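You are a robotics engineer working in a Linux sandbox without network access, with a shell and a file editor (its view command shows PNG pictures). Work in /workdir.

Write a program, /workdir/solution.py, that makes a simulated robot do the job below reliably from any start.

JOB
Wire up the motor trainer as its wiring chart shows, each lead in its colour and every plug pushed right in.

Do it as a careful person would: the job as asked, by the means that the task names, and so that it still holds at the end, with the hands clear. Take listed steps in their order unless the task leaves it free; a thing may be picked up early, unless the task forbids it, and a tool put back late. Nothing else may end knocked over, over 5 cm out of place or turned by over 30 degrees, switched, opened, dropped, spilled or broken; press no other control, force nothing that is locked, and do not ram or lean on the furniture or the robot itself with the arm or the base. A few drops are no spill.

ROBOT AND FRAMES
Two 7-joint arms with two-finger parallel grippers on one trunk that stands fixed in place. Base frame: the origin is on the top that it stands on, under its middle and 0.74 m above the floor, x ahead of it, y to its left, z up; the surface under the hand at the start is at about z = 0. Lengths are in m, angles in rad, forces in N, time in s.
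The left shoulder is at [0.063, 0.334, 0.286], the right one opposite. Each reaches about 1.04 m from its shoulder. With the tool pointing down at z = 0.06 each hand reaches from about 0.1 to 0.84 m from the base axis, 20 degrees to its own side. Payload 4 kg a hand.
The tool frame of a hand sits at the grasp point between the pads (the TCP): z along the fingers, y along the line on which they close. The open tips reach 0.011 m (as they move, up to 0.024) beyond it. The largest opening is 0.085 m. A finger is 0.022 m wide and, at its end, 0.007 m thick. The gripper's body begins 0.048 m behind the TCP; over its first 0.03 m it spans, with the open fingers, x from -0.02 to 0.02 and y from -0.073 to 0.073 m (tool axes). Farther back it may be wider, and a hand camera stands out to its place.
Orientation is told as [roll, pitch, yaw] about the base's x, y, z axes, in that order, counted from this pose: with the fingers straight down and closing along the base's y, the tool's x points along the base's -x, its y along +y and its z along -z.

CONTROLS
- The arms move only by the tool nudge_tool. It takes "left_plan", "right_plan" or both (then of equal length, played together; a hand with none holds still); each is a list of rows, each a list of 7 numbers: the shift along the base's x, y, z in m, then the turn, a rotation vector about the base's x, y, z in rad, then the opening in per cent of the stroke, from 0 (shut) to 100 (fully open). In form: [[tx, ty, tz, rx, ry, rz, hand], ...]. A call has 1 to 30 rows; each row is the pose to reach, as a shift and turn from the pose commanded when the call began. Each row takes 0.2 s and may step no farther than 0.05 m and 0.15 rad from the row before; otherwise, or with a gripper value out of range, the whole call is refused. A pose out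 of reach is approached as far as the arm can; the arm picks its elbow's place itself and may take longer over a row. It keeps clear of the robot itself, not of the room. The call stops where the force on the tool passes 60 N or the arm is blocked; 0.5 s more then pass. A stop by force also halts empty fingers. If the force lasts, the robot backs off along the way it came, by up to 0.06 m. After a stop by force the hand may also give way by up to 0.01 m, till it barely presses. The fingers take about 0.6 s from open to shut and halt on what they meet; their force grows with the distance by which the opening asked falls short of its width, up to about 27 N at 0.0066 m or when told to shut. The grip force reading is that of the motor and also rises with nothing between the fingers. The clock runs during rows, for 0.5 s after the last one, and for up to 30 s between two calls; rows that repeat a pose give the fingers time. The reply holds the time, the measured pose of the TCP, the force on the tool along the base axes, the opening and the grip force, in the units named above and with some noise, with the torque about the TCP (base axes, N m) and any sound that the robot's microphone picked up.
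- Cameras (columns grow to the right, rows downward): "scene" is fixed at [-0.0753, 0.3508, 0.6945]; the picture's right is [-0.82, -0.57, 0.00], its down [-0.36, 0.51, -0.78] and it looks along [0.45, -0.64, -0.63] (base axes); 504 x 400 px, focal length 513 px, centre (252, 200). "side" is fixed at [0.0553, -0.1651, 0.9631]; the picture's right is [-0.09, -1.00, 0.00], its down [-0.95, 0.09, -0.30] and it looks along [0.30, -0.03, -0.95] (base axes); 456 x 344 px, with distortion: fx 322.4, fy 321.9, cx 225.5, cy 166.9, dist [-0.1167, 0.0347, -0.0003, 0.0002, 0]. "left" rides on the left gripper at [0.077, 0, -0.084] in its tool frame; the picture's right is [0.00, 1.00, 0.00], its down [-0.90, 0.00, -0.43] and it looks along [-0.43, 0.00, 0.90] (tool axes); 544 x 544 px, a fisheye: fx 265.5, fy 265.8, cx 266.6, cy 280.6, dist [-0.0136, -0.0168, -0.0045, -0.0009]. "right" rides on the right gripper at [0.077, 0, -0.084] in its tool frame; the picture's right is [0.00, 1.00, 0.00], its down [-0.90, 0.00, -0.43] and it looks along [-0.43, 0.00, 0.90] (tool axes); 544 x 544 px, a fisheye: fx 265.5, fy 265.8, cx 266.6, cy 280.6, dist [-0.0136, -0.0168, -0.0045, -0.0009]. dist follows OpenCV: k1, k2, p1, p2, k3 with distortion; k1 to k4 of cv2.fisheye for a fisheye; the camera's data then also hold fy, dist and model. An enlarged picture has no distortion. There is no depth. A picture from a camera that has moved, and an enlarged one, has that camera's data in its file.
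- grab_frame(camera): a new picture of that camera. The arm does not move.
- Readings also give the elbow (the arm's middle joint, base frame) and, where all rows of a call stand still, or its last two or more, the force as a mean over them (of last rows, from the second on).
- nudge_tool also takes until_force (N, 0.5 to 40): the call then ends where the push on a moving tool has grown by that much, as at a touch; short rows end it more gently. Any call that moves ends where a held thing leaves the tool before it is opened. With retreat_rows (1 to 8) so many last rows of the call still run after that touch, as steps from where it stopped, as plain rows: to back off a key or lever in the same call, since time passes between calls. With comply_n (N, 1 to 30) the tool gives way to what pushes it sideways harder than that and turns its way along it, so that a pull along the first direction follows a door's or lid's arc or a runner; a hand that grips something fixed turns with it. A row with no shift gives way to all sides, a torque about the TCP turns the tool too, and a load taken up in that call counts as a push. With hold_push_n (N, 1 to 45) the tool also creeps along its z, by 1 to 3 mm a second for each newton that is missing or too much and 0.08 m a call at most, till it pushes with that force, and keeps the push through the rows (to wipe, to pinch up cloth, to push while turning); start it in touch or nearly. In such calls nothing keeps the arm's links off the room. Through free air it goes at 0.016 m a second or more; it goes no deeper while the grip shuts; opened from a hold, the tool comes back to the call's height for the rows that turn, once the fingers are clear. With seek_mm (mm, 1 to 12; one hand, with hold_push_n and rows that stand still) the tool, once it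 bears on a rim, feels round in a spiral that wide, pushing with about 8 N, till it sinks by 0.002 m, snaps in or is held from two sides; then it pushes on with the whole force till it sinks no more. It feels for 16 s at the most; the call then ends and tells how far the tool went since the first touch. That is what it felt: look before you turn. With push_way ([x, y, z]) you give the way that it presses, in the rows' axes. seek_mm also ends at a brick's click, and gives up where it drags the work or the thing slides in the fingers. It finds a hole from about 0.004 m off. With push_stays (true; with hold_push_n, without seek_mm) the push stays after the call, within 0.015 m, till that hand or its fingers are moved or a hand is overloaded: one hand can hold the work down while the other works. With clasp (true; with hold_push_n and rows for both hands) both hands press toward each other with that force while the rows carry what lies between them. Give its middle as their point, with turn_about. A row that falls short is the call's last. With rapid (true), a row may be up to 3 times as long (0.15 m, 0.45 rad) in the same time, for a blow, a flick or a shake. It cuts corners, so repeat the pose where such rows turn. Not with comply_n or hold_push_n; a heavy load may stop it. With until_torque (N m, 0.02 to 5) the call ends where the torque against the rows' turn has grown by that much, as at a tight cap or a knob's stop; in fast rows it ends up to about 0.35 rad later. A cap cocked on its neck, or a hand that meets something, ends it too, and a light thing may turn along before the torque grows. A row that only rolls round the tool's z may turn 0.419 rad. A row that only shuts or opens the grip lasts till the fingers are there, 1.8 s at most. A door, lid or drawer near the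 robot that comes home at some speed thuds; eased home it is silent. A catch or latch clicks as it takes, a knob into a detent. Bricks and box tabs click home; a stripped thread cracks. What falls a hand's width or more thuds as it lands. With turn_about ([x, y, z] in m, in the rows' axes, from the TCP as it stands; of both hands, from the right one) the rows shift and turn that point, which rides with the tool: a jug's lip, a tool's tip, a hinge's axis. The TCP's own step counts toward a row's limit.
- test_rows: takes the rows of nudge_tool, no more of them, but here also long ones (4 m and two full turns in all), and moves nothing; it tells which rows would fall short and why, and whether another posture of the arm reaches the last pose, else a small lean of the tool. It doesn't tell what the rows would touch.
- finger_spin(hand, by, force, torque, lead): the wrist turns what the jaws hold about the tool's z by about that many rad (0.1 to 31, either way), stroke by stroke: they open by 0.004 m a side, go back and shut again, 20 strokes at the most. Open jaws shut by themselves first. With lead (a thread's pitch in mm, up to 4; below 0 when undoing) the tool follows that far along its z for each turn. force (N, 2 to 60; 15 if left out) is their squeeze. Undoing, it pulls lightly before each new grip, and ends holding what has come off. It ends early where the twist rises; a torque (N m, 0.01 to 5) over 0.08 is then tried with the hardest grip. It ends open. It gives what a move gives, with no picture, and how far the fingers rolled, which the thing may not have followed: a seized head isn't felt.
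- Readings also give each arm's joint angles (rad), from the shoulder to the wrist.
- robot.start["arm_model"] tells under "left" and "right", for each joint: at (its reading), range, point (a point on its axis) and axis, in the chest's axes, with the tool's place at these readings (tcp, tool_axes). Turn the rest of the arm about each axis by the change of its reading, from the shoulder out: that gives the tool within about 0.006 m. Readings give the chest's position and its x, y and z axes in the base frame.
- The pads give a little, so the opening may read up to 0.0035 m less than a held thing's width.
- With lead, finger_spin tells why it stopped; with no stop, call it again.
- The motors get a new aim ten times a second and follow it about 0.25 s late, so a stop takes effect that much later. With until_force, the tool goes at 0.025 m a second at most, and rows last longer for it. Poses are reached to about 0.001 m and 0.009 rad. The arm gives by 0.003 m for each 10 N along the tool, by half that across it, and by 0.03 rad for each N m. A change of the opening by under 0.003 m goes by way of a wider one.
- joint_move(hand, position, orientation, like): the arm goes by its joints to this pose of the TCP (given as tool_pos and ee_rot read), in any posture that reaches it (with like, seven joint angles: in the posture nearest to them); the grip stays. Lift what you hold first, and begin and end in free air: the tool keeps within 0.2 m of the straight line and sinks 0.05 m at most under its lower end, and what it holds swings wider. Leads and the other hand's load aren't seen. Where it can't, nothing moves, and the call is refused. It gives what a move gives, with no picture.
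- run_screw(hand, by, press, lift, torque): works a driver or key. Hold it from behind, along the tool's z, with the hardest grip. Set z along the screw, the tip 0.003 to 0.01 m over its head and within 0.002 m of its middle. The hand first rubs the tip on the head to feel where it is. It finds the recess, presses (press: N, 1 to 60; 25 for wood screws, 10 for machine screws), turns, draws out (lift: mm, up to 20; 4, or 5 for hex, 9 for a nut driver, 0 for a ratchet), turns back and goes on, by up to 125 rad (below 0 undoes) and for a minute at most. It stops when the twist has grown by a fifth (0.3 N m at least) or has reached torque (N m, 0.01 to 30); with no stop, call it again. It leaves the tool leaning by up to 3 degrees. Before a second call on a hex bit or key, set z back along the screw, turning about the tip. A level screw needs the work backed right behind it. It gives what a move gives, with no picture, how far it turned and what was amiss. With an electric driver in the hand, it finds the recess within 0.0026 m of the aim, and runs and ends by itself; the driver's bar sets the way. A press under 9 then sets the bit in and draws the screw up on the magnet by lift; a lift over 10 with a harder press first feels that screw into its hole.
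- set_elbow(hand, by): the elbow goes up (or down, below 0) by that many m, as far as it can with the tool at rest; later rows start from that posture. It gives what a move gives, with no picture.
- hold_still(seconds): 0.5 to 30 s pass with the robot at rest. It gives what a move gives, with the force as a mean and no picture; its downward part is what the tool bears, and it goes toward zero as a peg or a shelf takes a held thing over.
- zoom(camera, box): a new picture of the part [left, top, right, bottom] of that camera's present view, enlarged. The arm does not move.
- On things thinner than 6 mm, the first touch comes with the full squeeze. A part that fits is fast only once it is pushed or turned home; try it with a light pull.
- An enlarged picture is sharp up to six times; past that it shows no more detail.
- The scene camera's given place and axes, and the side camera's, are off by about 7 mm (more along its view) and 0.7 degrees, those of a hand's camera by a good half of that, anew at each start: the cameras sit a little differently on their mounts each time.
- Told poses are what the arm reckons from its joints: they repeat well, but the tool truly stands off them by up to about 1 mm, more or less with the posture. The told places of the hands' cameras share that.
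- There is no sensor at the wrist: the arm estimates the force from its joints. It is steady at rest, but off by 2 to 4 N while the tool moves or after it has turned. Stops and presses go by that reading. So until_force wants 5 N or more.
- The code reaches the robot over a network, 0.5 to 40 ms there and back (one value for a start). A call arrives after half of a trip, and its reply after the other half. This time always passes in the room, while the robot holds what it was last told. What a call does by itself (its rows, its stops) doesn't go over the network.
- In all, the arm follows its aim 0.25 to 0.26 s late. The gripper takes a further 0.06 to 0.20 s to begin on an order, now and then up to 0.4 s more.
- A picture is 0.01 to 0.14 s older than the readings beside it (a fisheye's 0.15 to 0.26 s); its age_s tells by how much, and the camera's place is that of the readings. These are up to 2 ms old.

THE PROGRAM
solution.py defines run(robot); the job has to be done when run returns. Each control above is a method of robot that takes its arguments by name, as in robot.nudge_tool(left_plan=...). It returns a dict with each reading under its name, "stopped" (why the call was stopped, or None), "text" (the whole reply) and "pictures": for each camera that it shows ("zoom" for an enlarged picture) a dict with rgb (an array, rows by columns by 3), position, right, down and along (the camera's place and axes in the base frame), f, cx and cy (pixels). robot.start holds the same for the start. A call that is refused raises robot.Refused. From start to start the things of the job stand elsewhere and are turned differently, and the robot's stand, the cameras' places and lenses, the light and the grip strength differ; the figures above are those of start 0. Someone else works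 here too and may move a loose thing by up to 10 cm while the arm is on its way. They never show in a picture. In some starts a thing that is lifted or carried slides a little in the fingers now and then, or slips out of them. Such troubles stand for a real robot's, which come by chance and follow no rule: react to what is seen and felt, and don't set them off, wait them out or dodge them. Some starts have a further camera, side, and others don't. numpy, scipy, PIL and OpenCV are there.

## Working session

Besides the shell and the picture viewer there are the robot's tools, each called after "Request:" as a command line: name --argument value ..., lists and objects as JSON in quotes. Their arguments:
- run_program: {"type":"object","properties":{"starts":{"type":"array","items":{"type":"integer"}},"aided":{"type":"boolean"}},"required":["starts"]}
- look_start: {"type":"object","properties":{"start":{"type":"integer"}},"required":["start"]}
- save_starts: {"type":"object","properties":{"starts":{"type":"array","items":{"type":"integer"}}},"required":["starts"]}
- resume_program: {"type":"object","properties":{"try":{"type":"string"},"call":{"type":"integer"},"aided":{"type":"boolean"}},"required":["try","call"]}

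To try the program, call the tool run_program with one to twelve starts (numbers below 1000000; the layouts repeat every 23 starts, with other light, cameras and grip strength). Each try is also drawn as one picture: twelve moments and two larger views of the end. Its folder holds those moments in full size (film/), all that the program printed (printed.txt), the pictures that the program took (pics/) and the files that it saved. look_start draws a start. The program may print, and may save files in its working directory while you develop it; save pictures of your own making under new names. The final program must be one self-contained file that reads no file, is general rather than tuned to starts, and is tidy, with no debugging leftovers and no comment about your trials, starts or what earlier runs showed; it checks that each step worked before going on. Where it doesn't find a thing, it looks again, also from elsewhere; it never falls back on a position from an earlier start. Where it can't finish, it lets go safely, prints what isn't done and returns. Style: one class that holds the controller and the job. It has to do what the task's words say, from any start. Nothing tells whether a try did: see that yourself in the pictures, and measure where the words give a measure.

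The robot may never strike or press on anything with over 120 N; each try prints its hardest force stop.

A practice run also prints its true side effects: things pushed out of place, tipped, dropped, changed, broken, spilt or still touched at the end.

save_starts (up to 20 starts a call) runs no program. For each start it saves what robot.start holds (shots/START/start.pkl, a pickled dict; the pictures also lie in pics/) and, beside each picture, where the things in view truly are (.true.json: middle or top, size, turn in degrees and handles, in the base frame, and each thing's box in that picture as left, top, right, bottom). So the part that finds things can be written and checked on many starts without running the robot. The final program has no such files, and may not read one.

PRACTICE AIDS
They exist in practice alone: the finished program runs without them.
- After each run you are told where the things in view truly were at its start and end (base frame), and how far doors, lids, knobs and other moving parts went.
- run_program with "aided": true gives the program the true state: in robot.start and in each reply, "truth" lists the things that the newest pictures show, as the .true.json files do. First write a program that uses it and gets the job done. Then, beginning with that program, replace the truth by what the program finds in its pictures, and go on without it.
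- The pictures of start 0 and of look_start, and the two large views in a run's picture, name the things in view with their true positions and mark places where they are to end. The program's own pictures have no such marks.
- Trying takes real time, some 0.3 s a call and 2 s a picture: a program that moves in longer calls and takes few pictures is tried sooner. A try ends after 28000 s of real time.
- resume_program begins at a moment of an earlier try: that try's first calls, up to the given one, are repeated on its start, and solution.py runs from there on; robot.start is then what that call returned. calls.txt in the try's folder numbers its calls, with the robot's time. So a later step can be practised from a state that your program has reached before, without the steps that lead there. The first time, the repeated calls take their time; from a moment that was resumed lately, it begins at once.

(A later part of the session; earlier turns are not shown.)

Request:
run_program --starts '[850062,221541,339301,414396,603916,62082,317014,355424]'

```text
start 850062: the program ran to its end; ended at 1200 s after 943 calls; force stops 0; side effects: none; picture: runs/039_start850062/film.png
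truly, at the start (base frame, m): black lead middle [0.25, 0.038, 0.003]; black plug middle [0.343, 0.076, 0.006], turned -83.0 degrees; black plug middle [0.349, 0.022, 0.006], turned -83.0 degrees; red lead middle [0.171, -0.056, 0.003]; red plug middle [0.265, -0.02, 0.006], turned -85.0 degrees; red plug middle [0.27, -0.074, 0.006], turned -85.0 degrees; blue lead middle [0.231, -0.177, 0.003]; blue plug middle [0.327, -0.148, 0.006], turned -88.0 degrees; blue plug middle [0.328, -0.202, 0.006], turned -88.0 degrees; yellow lead middle [0.167, -0.238, 0.003]; yellow plug middle [0.268, -0.239, 0.006], turned -106.0 degrees; yellow plug middle [0.253, -0.291, 0.006], turned -106.0 degrees; wiring chart middle [0.598, -0.056, 0.133], turned -89.0 degrees; training arm turntable middle [0.325, 0.284, 0.079], turned to 40.0 degrees (shut -60.0, open 60.0); blue upper arm middle [0.298, 0.317, 0.131], turned to 43.0 degrees (shut 30.0, open 120.0); green forearm middle [0.267, 0.354, 0.163], turned to -96.0 degrees (shut -105.0, open 20.0)
truly, at the end (base frame, m): black lead middle [0.285, 0.004, 0.015]; black plug middle [0.368, 0.06, 0.006], turned -89.0 degrees; black plug middle [0.382, -0.065, 0.036], turned -90.0 degrees; red lead middle [0.296, 0.015, 0.017]; red plug middle [0.381, 0.06, 0.036], turned -90.0 degrees; red plug middle [0.382, -0.03, 0.036], turned -90.0 degrees; blue lead middle [0.287, -0.167, 0.019]; blue plug middle [0.382, -0.14, 0.036], turned -90.0 degrees; blue plug middle [0.382, -0.195, 0.036], turned -90.0 degrees; yellow lead middle [0.29, -0.167, 0.023]; yellow plug middle [0.382, -0.105, 0.036], turned -90.0 degrees; yellow plug middle [0.382, -0.23, 0.036], turned -90.0 degrees
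truly, parts that move: training arm turntable turns from -60 (shut) to 60 (open) degrees: 40 at the start, 40 to 40 on the way, 40 at the end; blue upper arm turns from 30 (shut) to 120 (open) degrees: 43 at the start, 43 to 43 on the way, 43 at the end; green forearm turns from -105 (shut) to 20 (open) degrees: -96 at the start, -96 to -96 on the way, -96 at the end; orange claw turns from -80 (shut) to 80 (open) degrees: 45 at the start, 45 to 45 on the way, 45 at the end
plug has slid too far in the fingers
setback: the black plug had to be set aside first
setback: the black plug had to be set aside first
setback: the black plug had to be set aside first
setback: the black plug had to be set aside first
setback: the plug was held back on its way
the red plug in 12V gets another push
setback: the black plug had to be set aside first
setback: the fingers don't hold the black plug alone
setback: the black plug isn't where it was seen
the plug in 12V comes out again to make room for a black one
setback: the black plug isn't where it was seen
setback: the fingers met something beside the plug
setback: the black plug has moved
setback: the fingers don't hold the black plug alone
setback: the black plug has moved
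setback: the black plug isn't where it was seen
setback: the black plug has moved
setback: the black plug has moved
not done: black plug right into 0V | seeks 0 pops 2 refused 0 leant 0

start 221541: the program ran to its end; ended at 417 s after 264 calls; force stops 0; side effects: none; picture: runs/039_start221541/film.png
truly, at the start (base frame, m): black lead middle [0.25, 0.038, 0.003]; black plug middle [0.343, 0.076, 0.006], turned -83.0 degrees; black plug middle [0.349, 0.022, 0.006], turned -83.0 degrees; red lead middle [0.171, -0.056, 0.003]; red plug middle [0.265, -0.02, 0.006], turned -85.0 degrees; red plug middle [0.27, -0.074, 0.006], turned -85.0 degrees; blue lead middle [0.231, -0.177, 0.003]; blue plug middle [0.327, -0.148, 0.006], turned -88.0 degrees; blue plug middle [0.328, -0.202, 0.006], turned -88.0 degrees; yellow lead middle [0.167, -0.238, 0.003]; yellow plug middle [0.268, -0.239, 0.006], turned -106.0 degrees; yellow plug middle [0.253, -0.291, 0.006], turned -106.0 degrees; wiring chart middle [0.598, -0.056, 0.133], turned -89.0 degrees; blue upper arm middle [0.298, 0.317, 0.131], turned to 43.0 degrees (shut 30.0, open 120.0); training arm turntable middle [0.325, 0.284, 0.079], turned to 40.0 degrees (shut -60.0, open 60.0); green forearm middle [0.267, 0.354, 0.163], turned to -96.0 degrees (shut -105.0, open 20.0)
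truly, at the end (base frame, m): black lead middle [0.297, -0.019, 0.023]; black plug middle [0.382, -0.065, 0.036], turned -90.0 degrees; black plug middle [0.382, 0.025, 0.036], turned -90.0 degrees; red lead middle [0.288, 0.013, 0.019]; red plug middle [0.382, 0.06, 0.036], turned -89.0 degrees; red plug middle [0.382, -0.03, 0.036], turned -90.0 degrees; blue lead middle [0.287, -0.167, 0.019]; blue plug middle [0.382, -0.14, 0.036], turned -90.0 degrees; blue plug middle [0.382, -0.195, 0.036], turned -90.0 degrees; yellow lead middle [0.29, -0.167, 0.023]; yellow plug middle [0.382, -0.105, 0.036], turned -90.0 degrees; yellow plug middle [0.382, -0.23, 0.036], turned -90.0 degrees
truly, parts that move: blue upper arm turns from 30 (shut) to 120 (open) degrees: 43 at the start, 43 to 43 on the way, 43 at the end; training arm turntable turns from -60 (shut) to 60 (open) degrees: 40 at the start, 40 to 40 on the way, 40 at the end; green forearm turns from -105 (shut) to 20 (open) degrees: -96 at the start, -96 to -96 on the way, -96 at the end
all eight plugs are in | seeks 0 pops 0 refused 0 leant 0

start 339301: the program ran to its end; ended at 417 s after 277 calls; force stops 0; side effects: none; picture: runs/039_start339301/film.png
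truly, at the start (base frame, m): black lead middle [0.25, 0.038, 0.003]; black plug middle [0.343, 0.076, 0.006], turned -83.0 degrees; black plug middle [0.349, 0.022, 0.006], turned -83.0 degrees; red lead middle [0.171, -0.056, 0.003]; red plug middle [0.265, -0.02, 0.006], turned -85.0 degrees; red plug middle [0.27, -0.074, 0.006], turned -85.0 degrees; blue lead middle [0.231, -0.177, 0.003]; blue plug middle [0.327, -0.148, 0.006], turned -88.0 degrees; blue plug middle [0.328, -0.202, 0.006], turned -88.0 degrees; yellow lead middle [0.167, -0.238, 0.003]; yellow plug middle [0.268, -0.239, 0.006], turned -106.0 degrees; yellow plug middle [0.253, -0.291, 0.006], turned -106.0 degrees; wiring chart middle [0.598, -0.056, 0.133], turned -89.0 degrees; training arm turntable middle [0.325, 0.284, 0.079], turned to 40.0 degrees (shut -60.0, open 60.0); blue upper arm middle [0.298, 0.318, 0.131], turned to 43.0 degrees (shut 30.0, open 120.0); green forearm middle [0.267, 0.354, 0.163], turned to -96.0 degrees (shut -105.0, open 20.0)
truly, at the end (base frame, m): black lead middle [0.29, -0.028, 0.02]; black plug middle [0.382, 0.025, 0.036], turned -90.0 degrees; black plug middle [0.382, -0.065, 0.036], turned -90.0 degrees; red lead middle [0.288, 0.014, 0.019]; red plug middle [0.382, 0.06, 0.036], turned -90.0 degrees; red plug middle [0.382, -0.03, 0.036], turned -90.0 degrees; blue lead middle [0.287, -0.167, 0.02]; blue plug middle [0.382, -0.14, 0.036], turned -90.0 degrees; blue plug middle [0.382, -0.195, 0.036], turned -90.0 degrees; yellow lead middle [0.29, -0.167, 0.023]; yellow plug middle [0.382, -0.105, 0.036], turned -90.0 degrees; yellow plug middle [0.382, -0.23, 0.036], turned -90.0 degrees
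truly, parts that move: training arm turntable turns from -60 (shut) to 60 (open) degrees: 40 at the start, 40 to 40 on the way, 40 at the end; blue upper arm turns from 30 (shut) to 120 (open) degrees: 43 at the start, 43 to 43 on the way, 43 at the end; green forearm turns from -105 (shut) to 20 (open) degrees: -96 at the start, -96 to -96 on the way, -96 at the end
the black plug in 0V gets another push
all eight plugs are in | seeks 0 pops 0 refused 0 leant 0

start 414396: the program ran to its end; ended at 407 s after 257 calls; force stops 0; side effects: none; picture: runs/039_start414396/film.png
truly, at the start (base frame, m): black lead middle [0.25, 0.038, 0.003]; black plug middle [0.343, 0.076, 0.006], turned -83.0 degrees; black plug middle [0.349, 0.022, 0.006], turned -83.0 degrees; red lead middle [0.171, -0.056, 0.003]; red plug middle [0.265, -0.02, 0.006], turned -85.0 degrees; red plug middle [0.27, -0.074, 0.006], turned -85.0 degrees; blue lead middle [0.231, -0.177, 0.003]; blue plug middle [0.327, -0.148, 0.006], turned -88.0 degrees; blue plug middle [0.328, -0.202, 0.006], turned -88.0 degrees; yellow lead middle [0.167, -0.238, 0.003]; yellow plug middle [0.268, -0.239, 0.006], turned -106.0 degrees; yellow plug middle [0.253, -0.291, 0.006], turned -106.0 degrees; wiring chart middle [0.598, -0.056, 0.133], turned -89.0 degrees; training arm turntable middle [0.325, 0.284, 0.079], turned to 40.0 degrees (shut -60.0, open 60.0); blue upper arm middle [0.298, 0.317, 0.131], turned to 43.0 degrees (shut 30.0, open 120.0); green forearm middle [0.267, 0.354, 0.163], turned to -96.0 degrees (shut -105.0, open 20.0)
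truly, at the end (base frame, m): black lead middle [0.289, -0.028, 0.02]; black plug middle [0.382, 0.025, 0.036], turned -89.0 degrees; black plug middle [0.382, -0.065, 0.036], turned -90.0 degrees; red lead middle [0.288, 0.013, 0.019]; red plug middle [0.382, 0.06, 0.036], turned -90.0 degrees; red plug middle [0.382, -0.03, 0.036], turned -90.0 degrees; blue lead middle [0.287, -0.167, 0.02]; blue plug middle [0.382, -0.14, 0.036], turned -90.0 degrees; blue plug middle [0.382, -0.195, 0.036], turned -90.0 degrees; yellow lead middle [0.29, -0.167, 0.022]; yellow plug middle [0.382, -0.105, 0.036], turned -90.0 degrees; yellow plug middle [0.382, -0.23, 0.036], turned -90.0 degrees
truly, parts that move: training arm turntable turns from -60 (shut) to 60 (open) degrees: 40 at the start, 40 to 40 on the way, 40 at the end; blue upper arm turns from 30 (shut) to 120 (open) degrees: 43 at the start, 43 to 43 on the way, 43 at the end; green forearm turns from -105 (shut) to 20 (open) degrees: -96 at the start, -96 to -96 on the way, -96 at the end; orange claw turns from -80 (shut) to 80 (open) degrees: 45 at the start, 45 to 45 on the way, 45 at the end
all eight plugs are in | seeks 0 pops 0 refused 0 leant 0

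start 603916: the program ran to its end; ended at 416 s after 259 calls; force stops 0; side effects: none; picture: runs/039_start603916/film.png
truly, at the start (base frame, m): black lead middle [0.25, 0.038, 0.003]; black plug middle [0.343, 0.076, 0.006], turned -83.0 degrees; black plug middle [0.349, 0.022, 0.006], turned -83.0 degrees; red lead middle [0.171, -0.056, 0.003]; red plug middle [0.265, -0.02, 0.006], turned -85.0 degrees; red plug middle [0.27, -0.074, 0.006], turned -85.0 degrees; blue lead middle [0.231, -0.177, 0.003]; blue plug middle [0.327, -0.148, 0.006], turned -88.0 degrees; blue plug middle [0.328, -0.202, 0.006], turned -88.0 degrees; yellow lead middle [0.167, -0.238, 0.003]; yellow plug middle [0.268, -0.239, 0.006], turned -106.0 degrees; yellow plug middle [0.253, -0.291, 0.006], turned -106.0 degrees; wiring chart middle [0.598, -0.056, 0.133], turned -89.0 degrees; blue upper arm middle [0.298, 0.317, 0.131], turned to 43.0 degrees (shut 30.0, open 120.0); training arm turntable middle [0.325, 0.284, 0.079], turned to 40.0 degrees (shut -60.0, open 60.0)
truly, at the end (base frame, m): black lead middle [0.288, -0.026, 0.02]; black plug middle [0.382, 0.025, 0.036], turned -89.0 degrees; black plug middle [0.382, -0.065, 0.036], turned -90.0 degrees; red lead middle [0.288, 0.014, 0.02]; red plug middle [0.382, 0.06, 0.036], turned -90.0 degrees; red plug middle [0.382, -0.03, 0.036], turned -90.0 degrees; blue lead middle [0.287, -0.167, 0.02]; blue plug middle [0.382, -0.14, 0.036], turned -90.0 degrees; blue plug middle [0.382, -0.195, 0.036], turned -90.0 degrees; yellow lead middle [0.29, -0.168, 0.023]; yellow plug middle [0.382, -0.105, 0.036], turned -90.0 degrees; yellow plug middle [0.382, -0.23, 0.036], turned -90.0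 degrees
truly, parts that move: blue upper arm turns from 30 (shut) to 120 (open) degrees: 43 at the start, 43 to 43 on the way, 43 at the end; training arm turntable turns from -60 (shut) to 60 (open) degrees: 40 at the start, 40 to 40 on the way, 40 at the end; green forearm turns from -105 (shut) to 20 (open) degrees: -96 at the start, -96 to -96 on the way, -96 at the end; orange claw turns from -80 (shut) to 80 (open) degrees: 45 at the start, 45 to 45 on the way, 45 at the end
all eight plugs are in | seeks 0 pops 0 refused 0 leant 0

start 62082: the program ran to its end; ended at 394 s after 257 calls; force stops 0; side effects: none; picture: runs/039_start62082/film.png
truly, at the start (base frame, m): black lead middle [0.25, 0.038, 0.003]; black plug middle [0.343, 0.076, 0.006], turned -83.0 degrees; black plug middle [0.349, 0.022, 0.006], turned -83.0 degrees; red lead middle [0.171, -0.056, 0.003]; red plug middle [0.265, -0.02, 0.006], turned -85.0 degrees; red plug middle [0.27, -0.074, 0.006], turned -85.0 degrees; blue lead middle [0.231, -0.177, 0.003]; blue plug middle [0.327, -0.148, 0.006], turned -88.0 degrees; blue plug middle [0.328, -0.202, 0.006], turned -88.0 degrees; yellow lead middle [0.167, -0.238, 0.003]; yellow plug middle [0.268, -0.239, 0.006], turned -106.0 degrees; yellow plug middle [0.253, -0.291, 0.006], turned -106.0 degrees; wiring chart middle [0.598, -0.056, 0.133], turned -89.0 degrees; training arm turntable middle [0.325, 0.284, 0.079], turned to 40.0 degrees (shut -60.0, open 60.0); blue upper arm middle [0.298, 0.317, 0.131], turned to 43.0 degrees (shut 30.0, open 120.0); green forearm middle [0.267, 0.354, 0.163], turned to -96.0 degrees (shut -105.0, open 20.0)
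truly, at the end (base frame, m): black lead middle [0.289, -0.028, 0.02]; black plug middle [0.382, 0.025, 0.036], turned -89.0 degrees; black plug middle [0.382, -0.065, 0.036], turned -90.0 degrees; red lead middle [0.288, 0.013, 0.019]; red plug middle [0.382, 0.06, 0.036], turned -90.0 degrees; red plug middle [0.382, -0.03, 0.036], turned -90.0 degrees; blue lead middle [0.287, -0.167, 0.019]; blue plug middle [0.382, -0.14, 0.036], turned -90.0 degrees; blue plug middle [0.382, -0.195, 0.036], turned -90.0 degrees; yellow lead middle [0.29, -0.167, 0.022]; yellow plug middle [0.382, -0.105, 0.036], turned -90.0 degrees; yellow plug middle [0.382, -0.23, 0.036], turned -90.0 degrees
truly, parts that move: training arm turntable turns from -60 (shut) to 60 (open) degrees: 40 at the start, 40 to 40 on the way, 40 at the end; blue upper arm turns from 30 (shut) to 120 (open) degrees: 43 at the start, 43 to 43 on the way, 43 at the end; green forearm turns from -105 (shut) to 20 (open) degrees: -96 at the start, -96 to -96 on the way, -96 at the end; orange claw turns from -80 (shut) to 80 (open) degrees: 45 at the start, 45 to 45 on the way, 45 at the end
all eight plugs are in | seeks 0 pops 0 refused 0 leant 0

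start 317014: the program ran to its end; ended at 405 s after 259 calls; force stops 0; side effects: none; picture: runs/039_start317014/film.png
truly, at the start (base frame, m): black lead middle [0.25, 0.038, 0.003]; black plug middle [0.343, 0.076, 0.006], turned -83.0 degrees; black plug middle [0.349, 0.022, 0.006], turned -83.0 degrees; red lead middle [0.171, -0.056, 0.003]; red plug middle [0.265, -0.02, 0.006], turned -85.0 degrees; red plug middle [0.27, -0.074, 0.006], turned -85.0 degrees; blue lead middle [0.231, -0.177, 0.003]; blue plug middle [0.327, -0.148, 0.006], turned -88.0 degrees; blue plug middle [0.328, -0.202, 0.006], turned -88.0 degrees; yellow lead middle [0.167, -0.238, 0.003]; yellow plug middle [0.268, -0.239, 0.006], turned -106.0 degrees; yellow plug middle [0.253, -0.291, 0.006], turned -106.0 degrees; wiring chart middle [0.598, -0.056, 0.133], turned -89.0 degrees; blue upper arm middle [0.298, 0.317, 0.131], turned to 43.0 degrees (shut 30.0, open 120.0); training arm turntable middle [0.325, 0.284, 0.079], turned to 40.0 degrees (shut -60.0, open 60.0)
truly, at the end (base frame, m): black lead middle [0.289, -0.027, 0.02]; black plug middle [0.382, 0.025, 0.036], turned -89.0 degrees; black plug middle [0.382, -0.065, 0.036], turned -90.0 degrees; red lead middle [0.288, 0.013, 0.019]; red plug middle [0.382, 0.06, 0.036], turned -90.0 degrees; red plug middle [0.382, -0.03, 0.036], turned -90.0 degrees; blue lead middle [0.287, -0.168, 0.02]; blue plug middle [0.382, -0.14, 0.036], turned -90.0 degrees; blue plug middle [0.382, -0.195, 0.036], turned -90.0 degrees; yellow lead middle [0.29, -0.167, 0.023]; yellow plug middle [0.382, -0.105, 0.036], turned -90.0 degrees; yellow plug middle [0.382, -0.23, 0.036], turned -90.0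 degrees
truly, parts that move: blue upper arm turns from 30 (shut) to 120 (open) degrees: 43 at the start, 43 to 43 on the way, 43 at the end; training arm turntable turns from -60 (shut) to 60 (open) degrees: 40 at the start, 40 to 40 on the way, 40 at the end; green forearm turns from -105 (shut) to 20 (open) degrees: -96 at the start, -96 to -96 on the way, -96 at the end; orange claw turns from -80 (shut) to 80 (open) degrees: 45 at the start, 45 to 45 on the way, 45 at the end
all eight plugs are in | seeks 0 pops 0 refused 0 leant 0

start 355424: the program ran to its end; ended at 428 s after 288 calls; force stops 0; side effects: none; picture: runs/039_start355424/film.png
truly, at the start (base frame, m): black lead middle [0.25, 0.038, 0.003]; black plug middle [0.343, 0.076, 0.006], turned -83.0 degrees; black plug middle [0.349, 0.022, 0.006], turned -83.0 degrees; red lead middle [0.171, -0.056, 0.003]; red plug middle [0.265, -0.02, 0.006], turned -85.0 degrees; red plug middle [0.27, -0.074, 0.006], turned -85.0 degrees; blue lead middle [0.231, -0.177, 0.003]; blue plug middle [0.327, -0.148, 0.006], turned -88.0 degrees; blue plug middle [0.328, -0.202, 0.006], turned -88.0 degrees; yellow lead middle [0.167, -0.238, 0.003]; yellow plug middle [0.268, -0.239, 0.006], turned -106.0 degrees; yellow plug middle [0.253, -0.291, 0.006], turned -106.0 degrees; wiring chart middle [0.598, -0.056, 0.133], turned -89.0 degrees; blue upper arm middle [0.298, 0.318, 0.131], turned to 43.0 degrees (shut 30.0, open 120.0); training arm turntable middle [0.325, 0.284, 0.079], turned to 40.0 degrees (shut -60.0, open 60.0); green forearm middle [0.267, 0.354, 0.163], turned to -96.0 degrees (shut -105.0, open 20.0)
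truly, at the end (base frame, m): black lead middle [0.289, -0.012, 0.02]; black plug middle [0.382, 0.025, 0.036], turned -90.0 degrees; black plug middle [0.382, -0.065, 0.036], turned -90.0 degrees; red lead middle [0.291, -0.001, 0.019]; red plug middle [0.382, 0.06, 0.036], turned -89.0 degrees; red plug middle [0.382, -0.03, 0.036], turned -90.0 degrees; blue lead middle [0.287, -0.167, 0.019]; blue plug middle [0.382, -0.14, 0.036], turned -90.0 degrees; blue plug middle [0.382, -0.195, 0.036], turned -90.0 degrees; yellow lead middle [0.29, -0.167, 0.022]; yellow plug middle [0.382, -0.105, 0.036], turned -90.0 degrees; yellow plug middle [0.382, -0.23, 0.036], turned -90.0 degrees
truly, parts that move: blue upper arm turns from 30 (shut) to 120 (open) degrees: 43 at the start, 43 to 43 on the way, 43 at the end; training arm turntable turns from -60 (shut) to 60 (open) degrees: 40 at the start, 40 to 40 on the way, 40 at the end; green forearm turns from -105 (shut) to 20 (open) degrees: -96 at the start, -96 to -96 on the way, -96 at the end
setback: the black plug isn't seen as it should lie between the fingers
the black plug in 0V gets another push
all eight plugs are in | seeks 0 pops 0 refused 0 leant 0
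```

```bash
cd /workdir; cp dev/main.py dev/main_039.py; python3 dev/brief.py 039_start850062 5 26; for s in 221541 339301 414396 603916 62082 317014 355424; do echo "== $s"; python3 dev/brief.py 039_start$s 5 5; done
```

```text
#167 red(-85,107) y8>12V @173 z7 s1.00 l p-4 l0.0  L[-0,-5] X[-8,-8] ok
#201 bla(-52,110) y8>GND @207 z7 s0.91 l p-4 l0.0  L[0,0] X[0,0] ok
#225 bla(-37,182) y23>0V @231 z11 s0.85 l p-13 l-0.3  L[-0,5] X[0,0] !black plug isn't seen as i
#264 bla(-55,129) y0>0V @270 z9 s0.87 l p-4 l0.0  L[10,-0] X[0,0] !black plug isn't seen as i
#302 bla(-34,132) y8>0V @308 z6 s0.88 l p-13 l-0.15  L[0,0] X[0,0] !black plug has slid too fa
#336 bla(-31,131) y8>0V @342 z8 s0.79 l p-10 l-0.3  L[0,0] X[0,0] !black plug isn't seen as i
#385 bla(-32,129) y8>0V @393 z6 s0.83 r p-13 l-0.15  L[0,0] X[0,0] !black plug has slid too fa
#436 bla(-14,128) y0>0V @442 z10 s0.83 r p-19 l0.0 as1.0 L[0,0] !black plug had to be set a
#455 bla(-14,134) y0>0V @461 z7 s0.84 r p-31 l0.0 as1.0 L[0,0] !black plug had to be set a
#474 bla(-14,147) y15>0V @480 z6 s0.88 r p-31 l0.0 as1.0 L[-0,-5] !black plug had to be set a
#511 bla(-17,141) y8>0V @519 z6 s0.92 l p-39 l0.0 as1.0 L[0,-5] !black plug had to be set a
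#535 bla(-10,150) y8>0V @541 z8 s0.84 l p-39 l0.0 as1.0 L[-38,-0] sound#548 !plug was held back on its 
#588 bla(-8,152) y15>0V @594 z8 s0.71 l p-31 l0.0 as1.0 L[0,-10] !black plug had to be set a
#610 bla(-50,144) y15>0V @616 z8 s0.87 l p-4 l0.0  L[-18,-5] !don't hold the black plug 
#656 bla(-80,137) y23>0V !black plug isn't where it  sound#684 !black plug isn't where it 
#709 red(-122,161) y8>12V @715 z10 s0.85 l p-4 l0.0  L[0,0] X[0,0] ok
#748 bla(-49,146) y-180>0V @754 z8 s0.70 l p-19 l-0.15 as1.0 L[-2,-5] !met something beside the p
#794 bla(-47,150) y173>0V @800 z4 s0.21 !black plug has moved
#820 bla(-149,126) y-150>0V @828 z4 s0.34 r p-4 l0.0  L[44,-5] !don't hold the black plug 
#858 bla(-70,156) y-180>0V @864 z10 s0.29 !black plug has moved
#884 bla(-8,159) y8>0V !black plug isn't where it 
#907 bla(-70,156) y-180>0V @913 z11 s0.29 !black plug has moved
#933 bla(-91,159) y173>0V @941 z17 s0.28 !black plug has moved
== 221541
#167 red(-83,107) y8>12V @173 z8 s1.00 l p-4 l0.0  L[-0,-5] X[-8,-8] ok
#201 bla(-52,110) y8>0V @207 z8 s0.93 l p-4 l0.0  L[0,0] X[0,0] ok
#225 bla(-47,180) y15>GND @231 z10 s0.83 l p-10 l0.0  L[-22,-0] X[0,0] ok
== 339301
#167 bla(-44,119) y8>GND @173 z6 s0.90 l p-4 l0.0  L[8,0] X[4,0] ok
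#195 bla(-49,171) y38>0V @201 z9 s0.85 l p-4 l0.0  L[0,0] X[0,0] ok
#219 red(-65,122) y23>12V @225 z8 s0.94 l p-4 l0.0  L[-0,16] X[-0,12] ok
== 414396
#167 bla(-43,119) y7>GND @173 z5 s0.87 l p-4 l0.0  L[6,0] X[4,-0] ok
#195 bla(-49,170) y37>0V @201 z9 s0.91 l p-4 l0.0  L[0,0] X[0,0] ok
#219 red(-67,122) y22>12V @225 z8 s0.93 l p-4 l0.0  L[0,16] X[-0,12] ok
== 603916
#167 bla(-43,119) y8>GND @173 z6 s0.88 l p-1 l0.0  L[4,0] X[0,0] ok
#195 bla(-50,170) y38>0V @201 z11 s0.85 l p-4 l0.0  L[0,0] X[0,0] ok
#221 red(-70,128) y30>12V @227 z7 s0.92 l p-7 l0.0  L[-0,16] X[4,8] ok
== 62082
#167 bla(-43,119) y8>GND @173 z7 s0.90 l p-1 l0.0  L[4,-0] X[0,0] ok
#195 bla(-49,170) y38>0V @201 z10 s0.89 l p-4 l0.0  L[0,0] X[0,0] ok
#219 red(-64,123) y23>12V @225 z8 s0.94 l p-7 l0.0  L[-0,16] X[-0,12] ok
== 317014
#167 bla(-43,119) y7>GND @173 z7 s0.92 l p-1 l0.0  L[4,0] X[0,0] ok
#195 bla(-49,171) y37>0V @201 z10 s0.91 l p-4 l0.0  L[0,0] X[0,0] ok
#221 red(-64,122) y22>12V @227 z9 s0.93 l p-10 l0.0  L[-0,22] X[8,12] ok
== 355424
#167 red(-85,107) y8>12V @173 z8 s1.00 l p-4 l0.0  L[-0,-5] X[0,-12] ok
#201 bla(-41,108) y8>GND @207 z8 s0.98 l p-4 l0.0  L[0,0] X[0,0] ok
#225 bla(-37,182) y23>0V @231 z11 s0.84 l p-13 l-0.3  L[0,5] X[0,0] !black plug isn't seen as i
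```

```bash
cd /workdir; wc -l dev/main.py; sed -n 1,420p dev/main.py
```

```text
1426 dev/main.py
"""Wire up the motor trainer: four leads, eight banana plugs, one row of sockets.

The hand cameras find the trainer and read its chart, and the socket row calibrates
them.  Each plug is then found by its colour, picked from above, measured between
the fingers, lined up with its socket and pushed until it snaps home.
"""
from collections import namedtuple
from contextlib import contextmanager
from itertools import combinations

import cv2
import numpy as np
from scipy.ndimage import map_coordinates
from scipy.optimize import least_squares
from scipy.spatial.transform import Rotation

COLOURS = ("red", "black", "blue", "yellow")
# The red, green and blue light that each colour's ink swallows.
INKS = np.array([(0.2, 0.69, 0.69), (0.58, 0.58, 0.58), (0.83, 0.53, 0.15), (0.08, 0.25, 0.96)])

# The trainer's frame: origin on the bench under the middle of its front, x into it, y to its left.
SOCKETS = {"5V": 0.190, "12V": 0.155, "0V": 0.120, "V+": 0.065, "GND": 0.030,
           "A": -0.010, "B": -0.045, "M1": -0.100, "M2": -0.135, "T": -0.185}
SOCKET_HEIGHT = 0.036
SOCKET_RADIUS = 0.008
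CHART_MIDDLE, CHART_LEAN = (0.2, 0.0, 0.133), 0.6
KEEP_OUT = [((0.0, -0.22, 0.0), (0.10, 0.22, 0.06)),        # the trainer's case
            ((0.05, -0.20, 0.0), (0.10, 0.20, 0.105)),      # its motor and heat sink
            ((0.11, -0.40, 0.0), (0.40, 0.40, 0.10)),       # the chart that leans behind it
            ((0.15, -0.40, 0.0), (0.40, 0.40, 0.18)),
            ((0.19, -0.40, 0.0), (0.40, 0.40, 0.28)),
            ((-0.16, 0.29, 0.0), (0.02, 0.50, 0.06)),       # the training arm beside it
            ((-0.20, 0.33, 0.0), (-0.02, 0.50, 0.22))]
POST = [((-0.09, -0.055, 0.0), (0.09, 0.055, 0.12)), ((-0.03, -0.03, 0.0), (0.03, 0.03, 1.0))]   # base frame

# A plug's frame: origin in the middle of its body, x toward the pin, z up.
PLUG_TIP, PLUG_FRONT, PLUG_END, PLUG_HALF = 0.029, 0.015, -0.025, 0.006
PLUG_PARTS = {  # cross-sections: place along x, half width, exponent of the superellipse
    "body": [(0.0151, 0.0051, 2.9), (0.014, 0.0059, 2.9), (-0.0153, 0.0059, 2.9), (-0.0183, 0.0033, 2.0)],
    "tail": [(-0.0183, 0.0033, 2.0), (-0.0254, 0.0028, 2.0)],
    "pin": [(0.015, 0.00165, 2.0), (0.027, 0.0017, 2.0), (0.029, 0.0008, 2.0)],
    "cable": [(-0.025, 0.0021, 2.0), (-0.035, 0.0021, 2.0)]}

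STROKE = 0.085
FINGER_REACH = 0.024      # how far nearly shut fingertips stand beyond the tool point
FINGER_HALF_WIDTH = 0.011
DOWN = np.diag([-1.0, 1.0, -1.0])
UP = np.array([0.0, 0.0, 1.0])
HANDS = ("left", "right")
REST_JOINTS = (0.1, -0.2, 0.0, 1.15, 0.0, 1.1)

READY_OPENING = 0.020
SNUG_OPENING = 0.0138     # leaves no room for a cable or a pin between a finger and a plug
HOLD_WIDTHS = (0.0105, 0.0146)     # the opening reads between these when the fingers hold a plug's body alone
SHUTTING_TIME = 3.5       # within which they come to rest on it
SAFE_HEIGHT = 0.14        # of the tool point, above all leads
CARRY_HEIGHT = 0.058      # of a held plug
STAND_OFF = 0.012         # of its pin from the socket, while both are measured
HOME_PUSH = 0.012         # how far the arm aims beyond a plug's seat: it gives like a spring, here with about 19 N
FIRM_PLACES = (-0.004, -0.001, -0.007, -0.010, -0.013)       # where along a plug the fingers hold it to push it in
END_PLACES = (0.005, 0.01, -0.016, -0.019, -0.031, -0.039)   # where they may hold it only to draw it aside
LEANS = (0.0, -0.15, -0.3, 0.15)                             # of the fingers, along the plug
MOST_STEPS = 40
MAP_REACH = 90            # a clutter map has 1 mm cells, so many of them to each side of the plug

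Plug = namedtuple("Plug", "colour centre frame score")
Way = namedtuple("Way", "cost hand place lean flipped aside path")


def turn(vector):
    return cv2.Rodrigues(np.asarray(vector, float))[0]


def turn_between(start, end):
    return Rotation.from_matrix(end @ start.T).as_rotvec()


def heading_frame(yaw, pitch=0.0):
    """Axes with x along a heading; a positive pitch dips x."""
    return turn([0, 0, yaw]) @ turn([0, pitch, 0])


def yaw_of(frame):
    return np.arctan2(frame[1, 0], frame[0, 0])


def wrap(angle):
    return (angle + np.pi) % (2 * np.pi) - np.pi


def box_corners(low, high):
    return np.array([[x, y, z] for x in (low[0], high[0]) for y in (low[1], high[1]) for z in (low[2], high[2])])


def project(view, points):
    """Pixels of points in the base frame."""
    x, y, z = np.moveaxis((np.asarray(points) - view["position"]) @ view["axes"], -1, 0)
    if view["dist"] is None:
        scale = 1 / np.maximum(z, 1e-6)
    else:
        radius = np.maximum(np.hypot(x, y), 1e-9)
        angle = np.minimum(np.arctan2(radius, z), 1.4)
        scale = angle * np.polyval([*view["dist"][::-1], 1], angle ** 2) / radius
    return np.stack([view["cx"] + view["f"] * scale * x, view["cy"] + view["fy"] * scale * y], -1)


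def sample(image, pixels):
    """An image's values at a two-dimensional array of pixels."""
    pixels = pixels.astype(np.float32)
    return cv2.remap(image, pixels[..., 0], pixels[..., 1], cv2.INTER_LINEAR)


def plane_grid(origin, row_axis, column_axis, rows, columns):
    return origin + rows[:, None, None] * row_axis + columns[None, :, None] * column_axis


def hull_mask(shape, pixels):
    mask = np.zeros(shape[:2], np.uint8)
    cv2.fillConvexPoly(mask, cv2.convexHull(np.round(np.clip(pixels, -9999, 9999)).astype(np.int32)), 1)
    return mask


def disc(size):
    return cv2.getStructuringElement(cv2.MORPH_ELLIPSE, (size, size))


def colour_map(tone, colour):
    """How much each pixel looks like a lead of that colour: about 0 on the bench, about 1 on the lead.

    tone: the logarithm of a picture's colours over the bench's colour.
    """
    red, green, blue = np.moveaxis(tone, -1, 0)
    if colour == "red":
        value = (red - green - 0.1) / 0.8
    elif colour == "yellow":
        value = (green - blue - 0.1 - 1.5 * np.maximum(red - green - 0.45, 0)) / 0.8
    elif colour == "blue":
        value = (blue - red - 0.1) / 0.5
    else:
        warmth = cv2.GaussianBlur(red - blue, (0, 0), 1.2)   # shadows keep the bench's blue, black doesn't
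        value = (np.clip((-tone.mean(-1) - 0.2) / 0.6, 0, 1.2)
                 * np.clip(warmth / 0.1, 0, 1) * np.clip((0.65 - warmth) / 0.2, 0, 1))
    return np.clip(value, 0, 1.2).astype(np.float32)


def area_round(cells, first, last, half_width):
    """For each cell, the sum over a box that spans rows first to last and so many columns to each side."""
    reach = max(-first, last)
    box = np.zeros((2 * reach + 1, 2 * half_width + 1), np.float32)
    box[reach + first:reach + last + 1] = 1
    return cv2.filter2D(cells, -1, box, borderType=cv2.BORDER_CONSTANT)


def plug_template(yaw, cell):
    """Weights that respond to a plug lying at that yaw in a map whose rows run along x."""
    reach = int(0.036 / cell)
    x, y = np.mgrid[-reach:reach + 1, -reach:reach + 1] * cell * 1000
    along, across = x * np.cos(yaw) + y * np.sin(yaw), np.abs(y * np.cos(yaw) - x * np.sin(yaw))
    weights = np.zeros(x.shape, np.float32)
    for first, last, inner, outer, weight in ((-14, 14, 0, 4.5, 1.0), (-30, -16, 0, 2, 0.3), (-14, 14, 9, 12, -0.5),
                                              (18, 32, 0, 6, -0.4), (-28, -20, 6, 9, -0.2)):
        zone = (along >= first) & (along <= last) & (across >= inner) & (across <= outer)
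        weights += zone * (weight / zone.sum())
    return weights


def plug_vertices(part):
    angle = np.arange(24) * np.pi / 12
    rings = []
    for place, half, power in PLUG_PARTS[part]:
        radius = half / (np.abs(np.cos(angle)) ** power + np.abs(np.sin(angle)) ** power) ** (1 / power)
        rings.append(np.c_[np.full(24, place), radius * np.cos(angle), radius * np.sin(angle)])
    return np.vstack(rings)


def plug_outline(view, centre, frame):
    """Points on a plug's silhouette (in its own frame), their outward normals in the picture, and which are metal."""
    vertices = {part: plug_vertices(part) for part in PLUG_PARTS}
    pixels = {part: project(view, centre + v @ frame.T).astype(np.float32) for part, v in vertices.items()}
    order = {part: cv2.convexHull(p, returnPoints=False).ravel() for part, p in pixels.items()}
    step = 0.0007 * view["f"] / np.linalg.norm(centre - view["position"])
    points, normals, metal = [], [], []
    for part, covers in (("body", ("tail",)), ("tail", ("body", "cable")), ("pin", ("body",))):
        ring = np.r_[order[part], order[part][0]]
        polygon, solid = pixels[part][ring], vertices[part][ring]
        edges = np.diff(polygon, axis=0)
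        lengths = np.maximum(np.linalg.norm(edges, axis=1), 1e-6)
        ends = np.cumsum(lengths)
        for distance in np.arange(step / 2, ends[-1], step / 2 if part == "pin" else step):
            k = np.searchsorted(ends, distance)
            share = 1 - (ends[k] - distance) / lengths[k]
            pixel = polygon[k] + share * edges[k]
            normal = np.array([edges[k, 1], -edges[k, 0]]) / lengths[k]
            normal *= np.sign(normal @ (pixel - polygon.mean(0)))
            outside = tuple(map(float, pixel + 0.4 * step * normal))
            if all(cv2.pointPolygonTest(pixels[c][order[c]], outside, False) < 0 for c in covers):
                points.append(solid[k] + share * (solid[k + 1] - solid[k]))
                normals.append(normal)
                metal.append(part == "pin")
    return np.array(points), np.array(normals), np.array(metal)


class Setback(Exception):
    """A step didn't work; the job looks again and goes on."""


class TrainerWiring:
    def __init__(self, robot):
        self.robot = robot
        self.reading = start = robot.start
        self.aim = {hand: self.pose(hand) for hand in HANDS}
        self.opening = dict.fromkeys(HANDS, STROKE)
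        self.heard = ""
        chest, chest_axes = np.array(start["chest position"]), np.array(start["chest axes"])
        self.arm, self.lens, self.mount = {}, {}, {}
        for hand in HANDS:
            model, picture = start["arm_model"][hand], start["pictures"][hand]
            self.arm[hand] = {
                "at": np.array(model["at"]), "range": np.array(model["range"]),
                "points": chest + np.array(model["point"]) @ chest_axes, "axes": np.array(model["axis"]) @ chest_axes,
                "tcp": chest + np.array(model["tcp"]) @ chest_axes,
                "tool": (np.array(model["tool_axes"]) @ chest_axes).T}
            position, tool = self.pose(hand)
            self.lens[hand] = picture
            self.mount[hand] = (tool.T @ (picture["position"] - position),
                                tool.T @ np.array([picture[k] for k in ("right", "down", "along")]).T)
        self.mount_error = {hand: np.zeros(6) for hand in HANDS}
        self.bench = {}              # the bench's colour in each camera
        self.trainer = {}            # the trainer's origin and axes as each arm measures them
        self.parked = {hand: self.skeleton(hand, np.r_[REST_JOINTS, 0]) for hand in HANDS}
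        self.wall = self.parked["right"][:, 1].min() - 0.11      # until it is seen, it is taken to be close by
        self.wiring = {}             # the colour that the chart gives each socket
        self.hand = "right"          # the arm at work; the other one is parked
        self.ready = []              # the hands that are calibrated
        self.seated = set()
        self.in_doubt = False        # whether a plug may have left its socket
        self.loose = []              # the plugs last seen lying
        self.slipped = set()         # the sockets whose plugs left the fingers while they were pushed in
        self.standing_out = {}       # by socket, how far the plugs stand out that were last seen not right in
        self.presses = []            # the sockets whose plugs were pressed once more
        self.failures = []           # where a plug was sought, and the hand and the place along it that were tried

    # ------------------------------------------------------------------ motion

    def pose(self, hand):
        tool = Rotation.from_euler("xyz", self.reading[hand + "_ee_rot"]).as_matrix() @ DOWN
        return np.array(self.reading[hand + "_tool_pos"]), tool

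    def joints(self, hand):
        return np.array(self.reading[hand + "_joint angles"])

    def take(self, reply):
        self.reading = reply
        sounds = " ".join(line for line in reply["text"].splitlines() if line.startswith("heard"))
        self.heard += sounds
        self.in_doubt |= "pop" in sounds

    @staticmethod
    def in_steps(pose, goals, length, angle):
        poses = []
        for position, tool in goals:
            shift, spin = position - pose[0], turn_between(pose[1], tool)
            count = int(np.ceil(max(np.linalg.norm(shift) / length, np.linalg.norm(spin) / angle, 1)))
            poses += [(pose[0] + shift * k / count, turn(spin * k / count) @ pose[1]) for k in range(1, count + 1)]
            pose = (position, tool)
        return poses

    def move(self, *goals, speed=0.15, opening=None, settle=0, **options):
        """Take the working hand through some poses; tell whether it got to the last one."""
        hand = self.hand
        if opening is not None:
            self.opening[hand] = opening
        poses = self.in_steps(self.aim[hand], goals or [self.aim[hand]], 0.2 * speed, 0.12)
        poses += poses[-1:] * settle
        for first in range(0, len(poses), 24):
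            origin, tool = self.aim[hand]
            part = poses[first:first + 24]
            rows = [[*map(float, p - origin), *map(float, turn_between(tool, t)), 100 * self.opening[hand] / STROKE]
                    for p, t in part]
            self.take(self.robot.nudge_tool(**{hand + "_plan": rows}, **options))
            if self.reading["stopped"] or "out of reach" in self.reading["text"]:
                self.aim[hand] = self.pose(hand)
                return False
            self.aim[hand] = part[-1]
        return True

    def must_move(self, *goals, **options):
        if not self.move(*goals, **options):
            raise Setback("the hand didn't get where it was sent")

    def shifted(self, shift):
        position, tool = self.aim[self.hand]
        return position + shift, tool

    def travel(self, pose, joints):
        """Go through free air to a pose, in a chosen posture."""
        hand = self.hand
        angles = Rotation.from_matrix(pose[1] @ DOWN).as_euler("xyz")
        try:
            self.take(self.robot.joint_move(hand=hand, position=pose[0].tolist(), orientation=angles.tolist(),
                                            like=joints.tolist()))
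        except self.robot.Refused as refusal:
            raise Setback(f"no way for the {hand} arm: {refusal}")
        if self.reading["stopped"] or np.linalg.norm(self.pose(hand)[0] - pose[0]) > 0.005:
            self.aim[hand] = self.pose(hand)
            raise Setback("the arm didn't get where it was sent")
        self.aim[hand] = pose

    def go_to(self, *poses):
        """Travel to the first pose in a posture from which the others can be reached as well."""
        joints = self.best_posture(self.hand, poses)[1]
        if joints is None:
            raise Setback("a pose is out of reach")
        self.travel(poses[0], joints)

    def go_to_view(self, eye):
        """Bring the hand's camera to a place above the bench; tell whether it could."""
        best = (np.inf, None, None)
        for extra, yaw, pitch in ((0.0, 0.0, 0.0), (0.15, 0.6, 0.0), (0.15, -0.6, 0.0),
                                  (0.3, 0.0, -0.25), (0.4, 1.2, 0.0)):
            tool = self.facing(yaw, pitch) @ DOWN
            pose = eye - tool @ self.mount[self.hand][0], tool
            if extra < best[0] and self.gap(pose, self.opening[self.hand]) > 0.01:
                cost, joints = self.best_posture(self.hand, [pose])
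                if cost + extra < best[0]:
                    best = cost + extra, pose, joints
        if best[1] is not None:
            self.travel(*best[1:])
            self.move(settle=1)
        return best[1] is not None

    def park(self):
        """Fold the working arm up above its shoulder, by way of a place that is high and off the wall."""
        hand, now = self.hand, self.joints(self.hand)
        position, tool = self.aim[hand]
        halfway = self.postures(hand, (np.maximum(position, (-np.inf, self.wall + 0.17, 0.3)), tool))
        roll = np.clip(now[6], -2.7, 2.7)
        rest = np.r_[REST_JOINTS, np.copysign(2.7, roll)]

        def drawback(joints):
            room = min(self.least_room(hand, now, joints), self.least_room(hand, joints, rest), 0.03)
            return min(self.posture_cost(hand, joints), 20) + 0.3 * np.linalg.norm(joints - now) - 300 * room

        for joints in sorted((np.r_[joints[:6], roll] for joints in halfway), key=drawback)[:3]:
            try:
                for posture in (joints, rest):
                    self.travel(self.forward(hand, posture)[:2], posture)
                return
            except Setback as setback:
                print(f"setback: {setback}")
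        raise Setback(f"the {hand} arm can't be parked")

    def use(self, hand):
        """Make this the working hand."""
        if hand != self.hand:
            self.park()
            self.hand = hand

    # -------------------------------------------------------------- kinematics

    def forward(self, hand, joints):
        """The tool's pose, and a point on each joint's axis with that axis."""
        arm = self.arm[hand]
        spin, shift, points, axes = np.eye(3), np.zeros(3), [], []
        for point, axis, angle in zip(arm["points"], arm["axes"], joints - arm["at"]):
            points.append(spin @ point + shift)
            axes.append(spin @ axis)
            spin = spin @ turn(axis * angle)
            shift = points[-1] - spin @ point
        return spin @ arm["tcp"] + shift, spin @ arm["tool"], np.array(points), np.array(axes)

    def follow(self, hand, joints, pose, rounds=2):
        """Reach a nearby pose with the least joint motion, as the arm itself does."""
        for _ in range(rounds):
            position, tool, points, axes = self.forward(hand, joints)
            error = np.r_[pose[0] - position, cv2.Rodrigues(pose[1] @ tool.T)[0].ravel()]
            jacobian = np.r_[np.cross(axes, position - points).T, axes.T]
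            joints = joints + jacobian.T @ np.linalg.solve(jacobian @ jacobian.T + 1e-4 * np.eye(6), error)
        return joints, jacobian, np.linalg.norm(error[:3])

    def postures(self, hand, pose):
        """Joint angles for a pose, with the elbow swung to various places."""
        joints = self.joints(hand)
        for step in self.in_steps(self.forward(hand, joints)[:2], [pose], 0.03, 0.2):
            joints = self.follow(hand, joints, step)[0]
        joints, jacobian, miss = self.follow(hand, joints, pose, 5)
        if miss > 0.002:
            return []
        found, first_way = [joints], np.linalg.svd(jacobian)[2][-1]
        for way in (first_way, -first_way):
            swung = joints
            for _ in range(9):
                swung, jacobian, _ = self.follow(hand, swung + 0.3 * way, pose, 3)
                idle = np.linalg.svd(jacobian)[2][-1]
                way = idle * np.sign(idle @ way)
                found.append(swung)
        return [wrap(joints) for joints in found]

    def skeleton(self, hand, joints):
        position, _, points, _ = self.forward(hand, joints)
        corners = [points[1], points[3], points[5], position]
        return np.vstack([np.linspace(a, b, 6) for a, b in zip(corners, corners[1:])])

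    def posture_cost(self, hand, joints):
        """Zero for an easy posture, more near joint limits, singularities and obstacles; infinite if barred."""
        limits = self.arm[hand]["range"]
        margins = np.minimum(joints - limits[:, 0], limits[:, 1] - joints)
        body = self.skeleton(hand, joints)
        elbow, links = body[5], body[3:13]
        rooms = [(margins.min(), 0.04, 0.3), (joints[3], 0.3, 0.8), (abs(joints[5]), 0.1, 0.4),
                 (abs(joints[1]), -0.3, 0.3), (elbow[2], 0.42, 0.6),
                 (np.hypot(links[:, 0], links[:, 1]).min(), 0.11, 0.16),
                 (elbow[1] - self.wall, 0.095, 0.16),
                 (np.linalg.norm(body[:, None] - self.parked[HANDS[hand == "left"]], axis=2).min(), 0.13, 0.2)]
        if any(room <= least for room, least, _ in rooms):
            return np.inf
        return sum(max((easy - room) / (easy - least), 0) ** 2 for room, least, easy in rooms)

    def path_cost(self, hand, joints, poses, limit=np.inf):
        """The worst posture met while the tool goes through these poses."""
```

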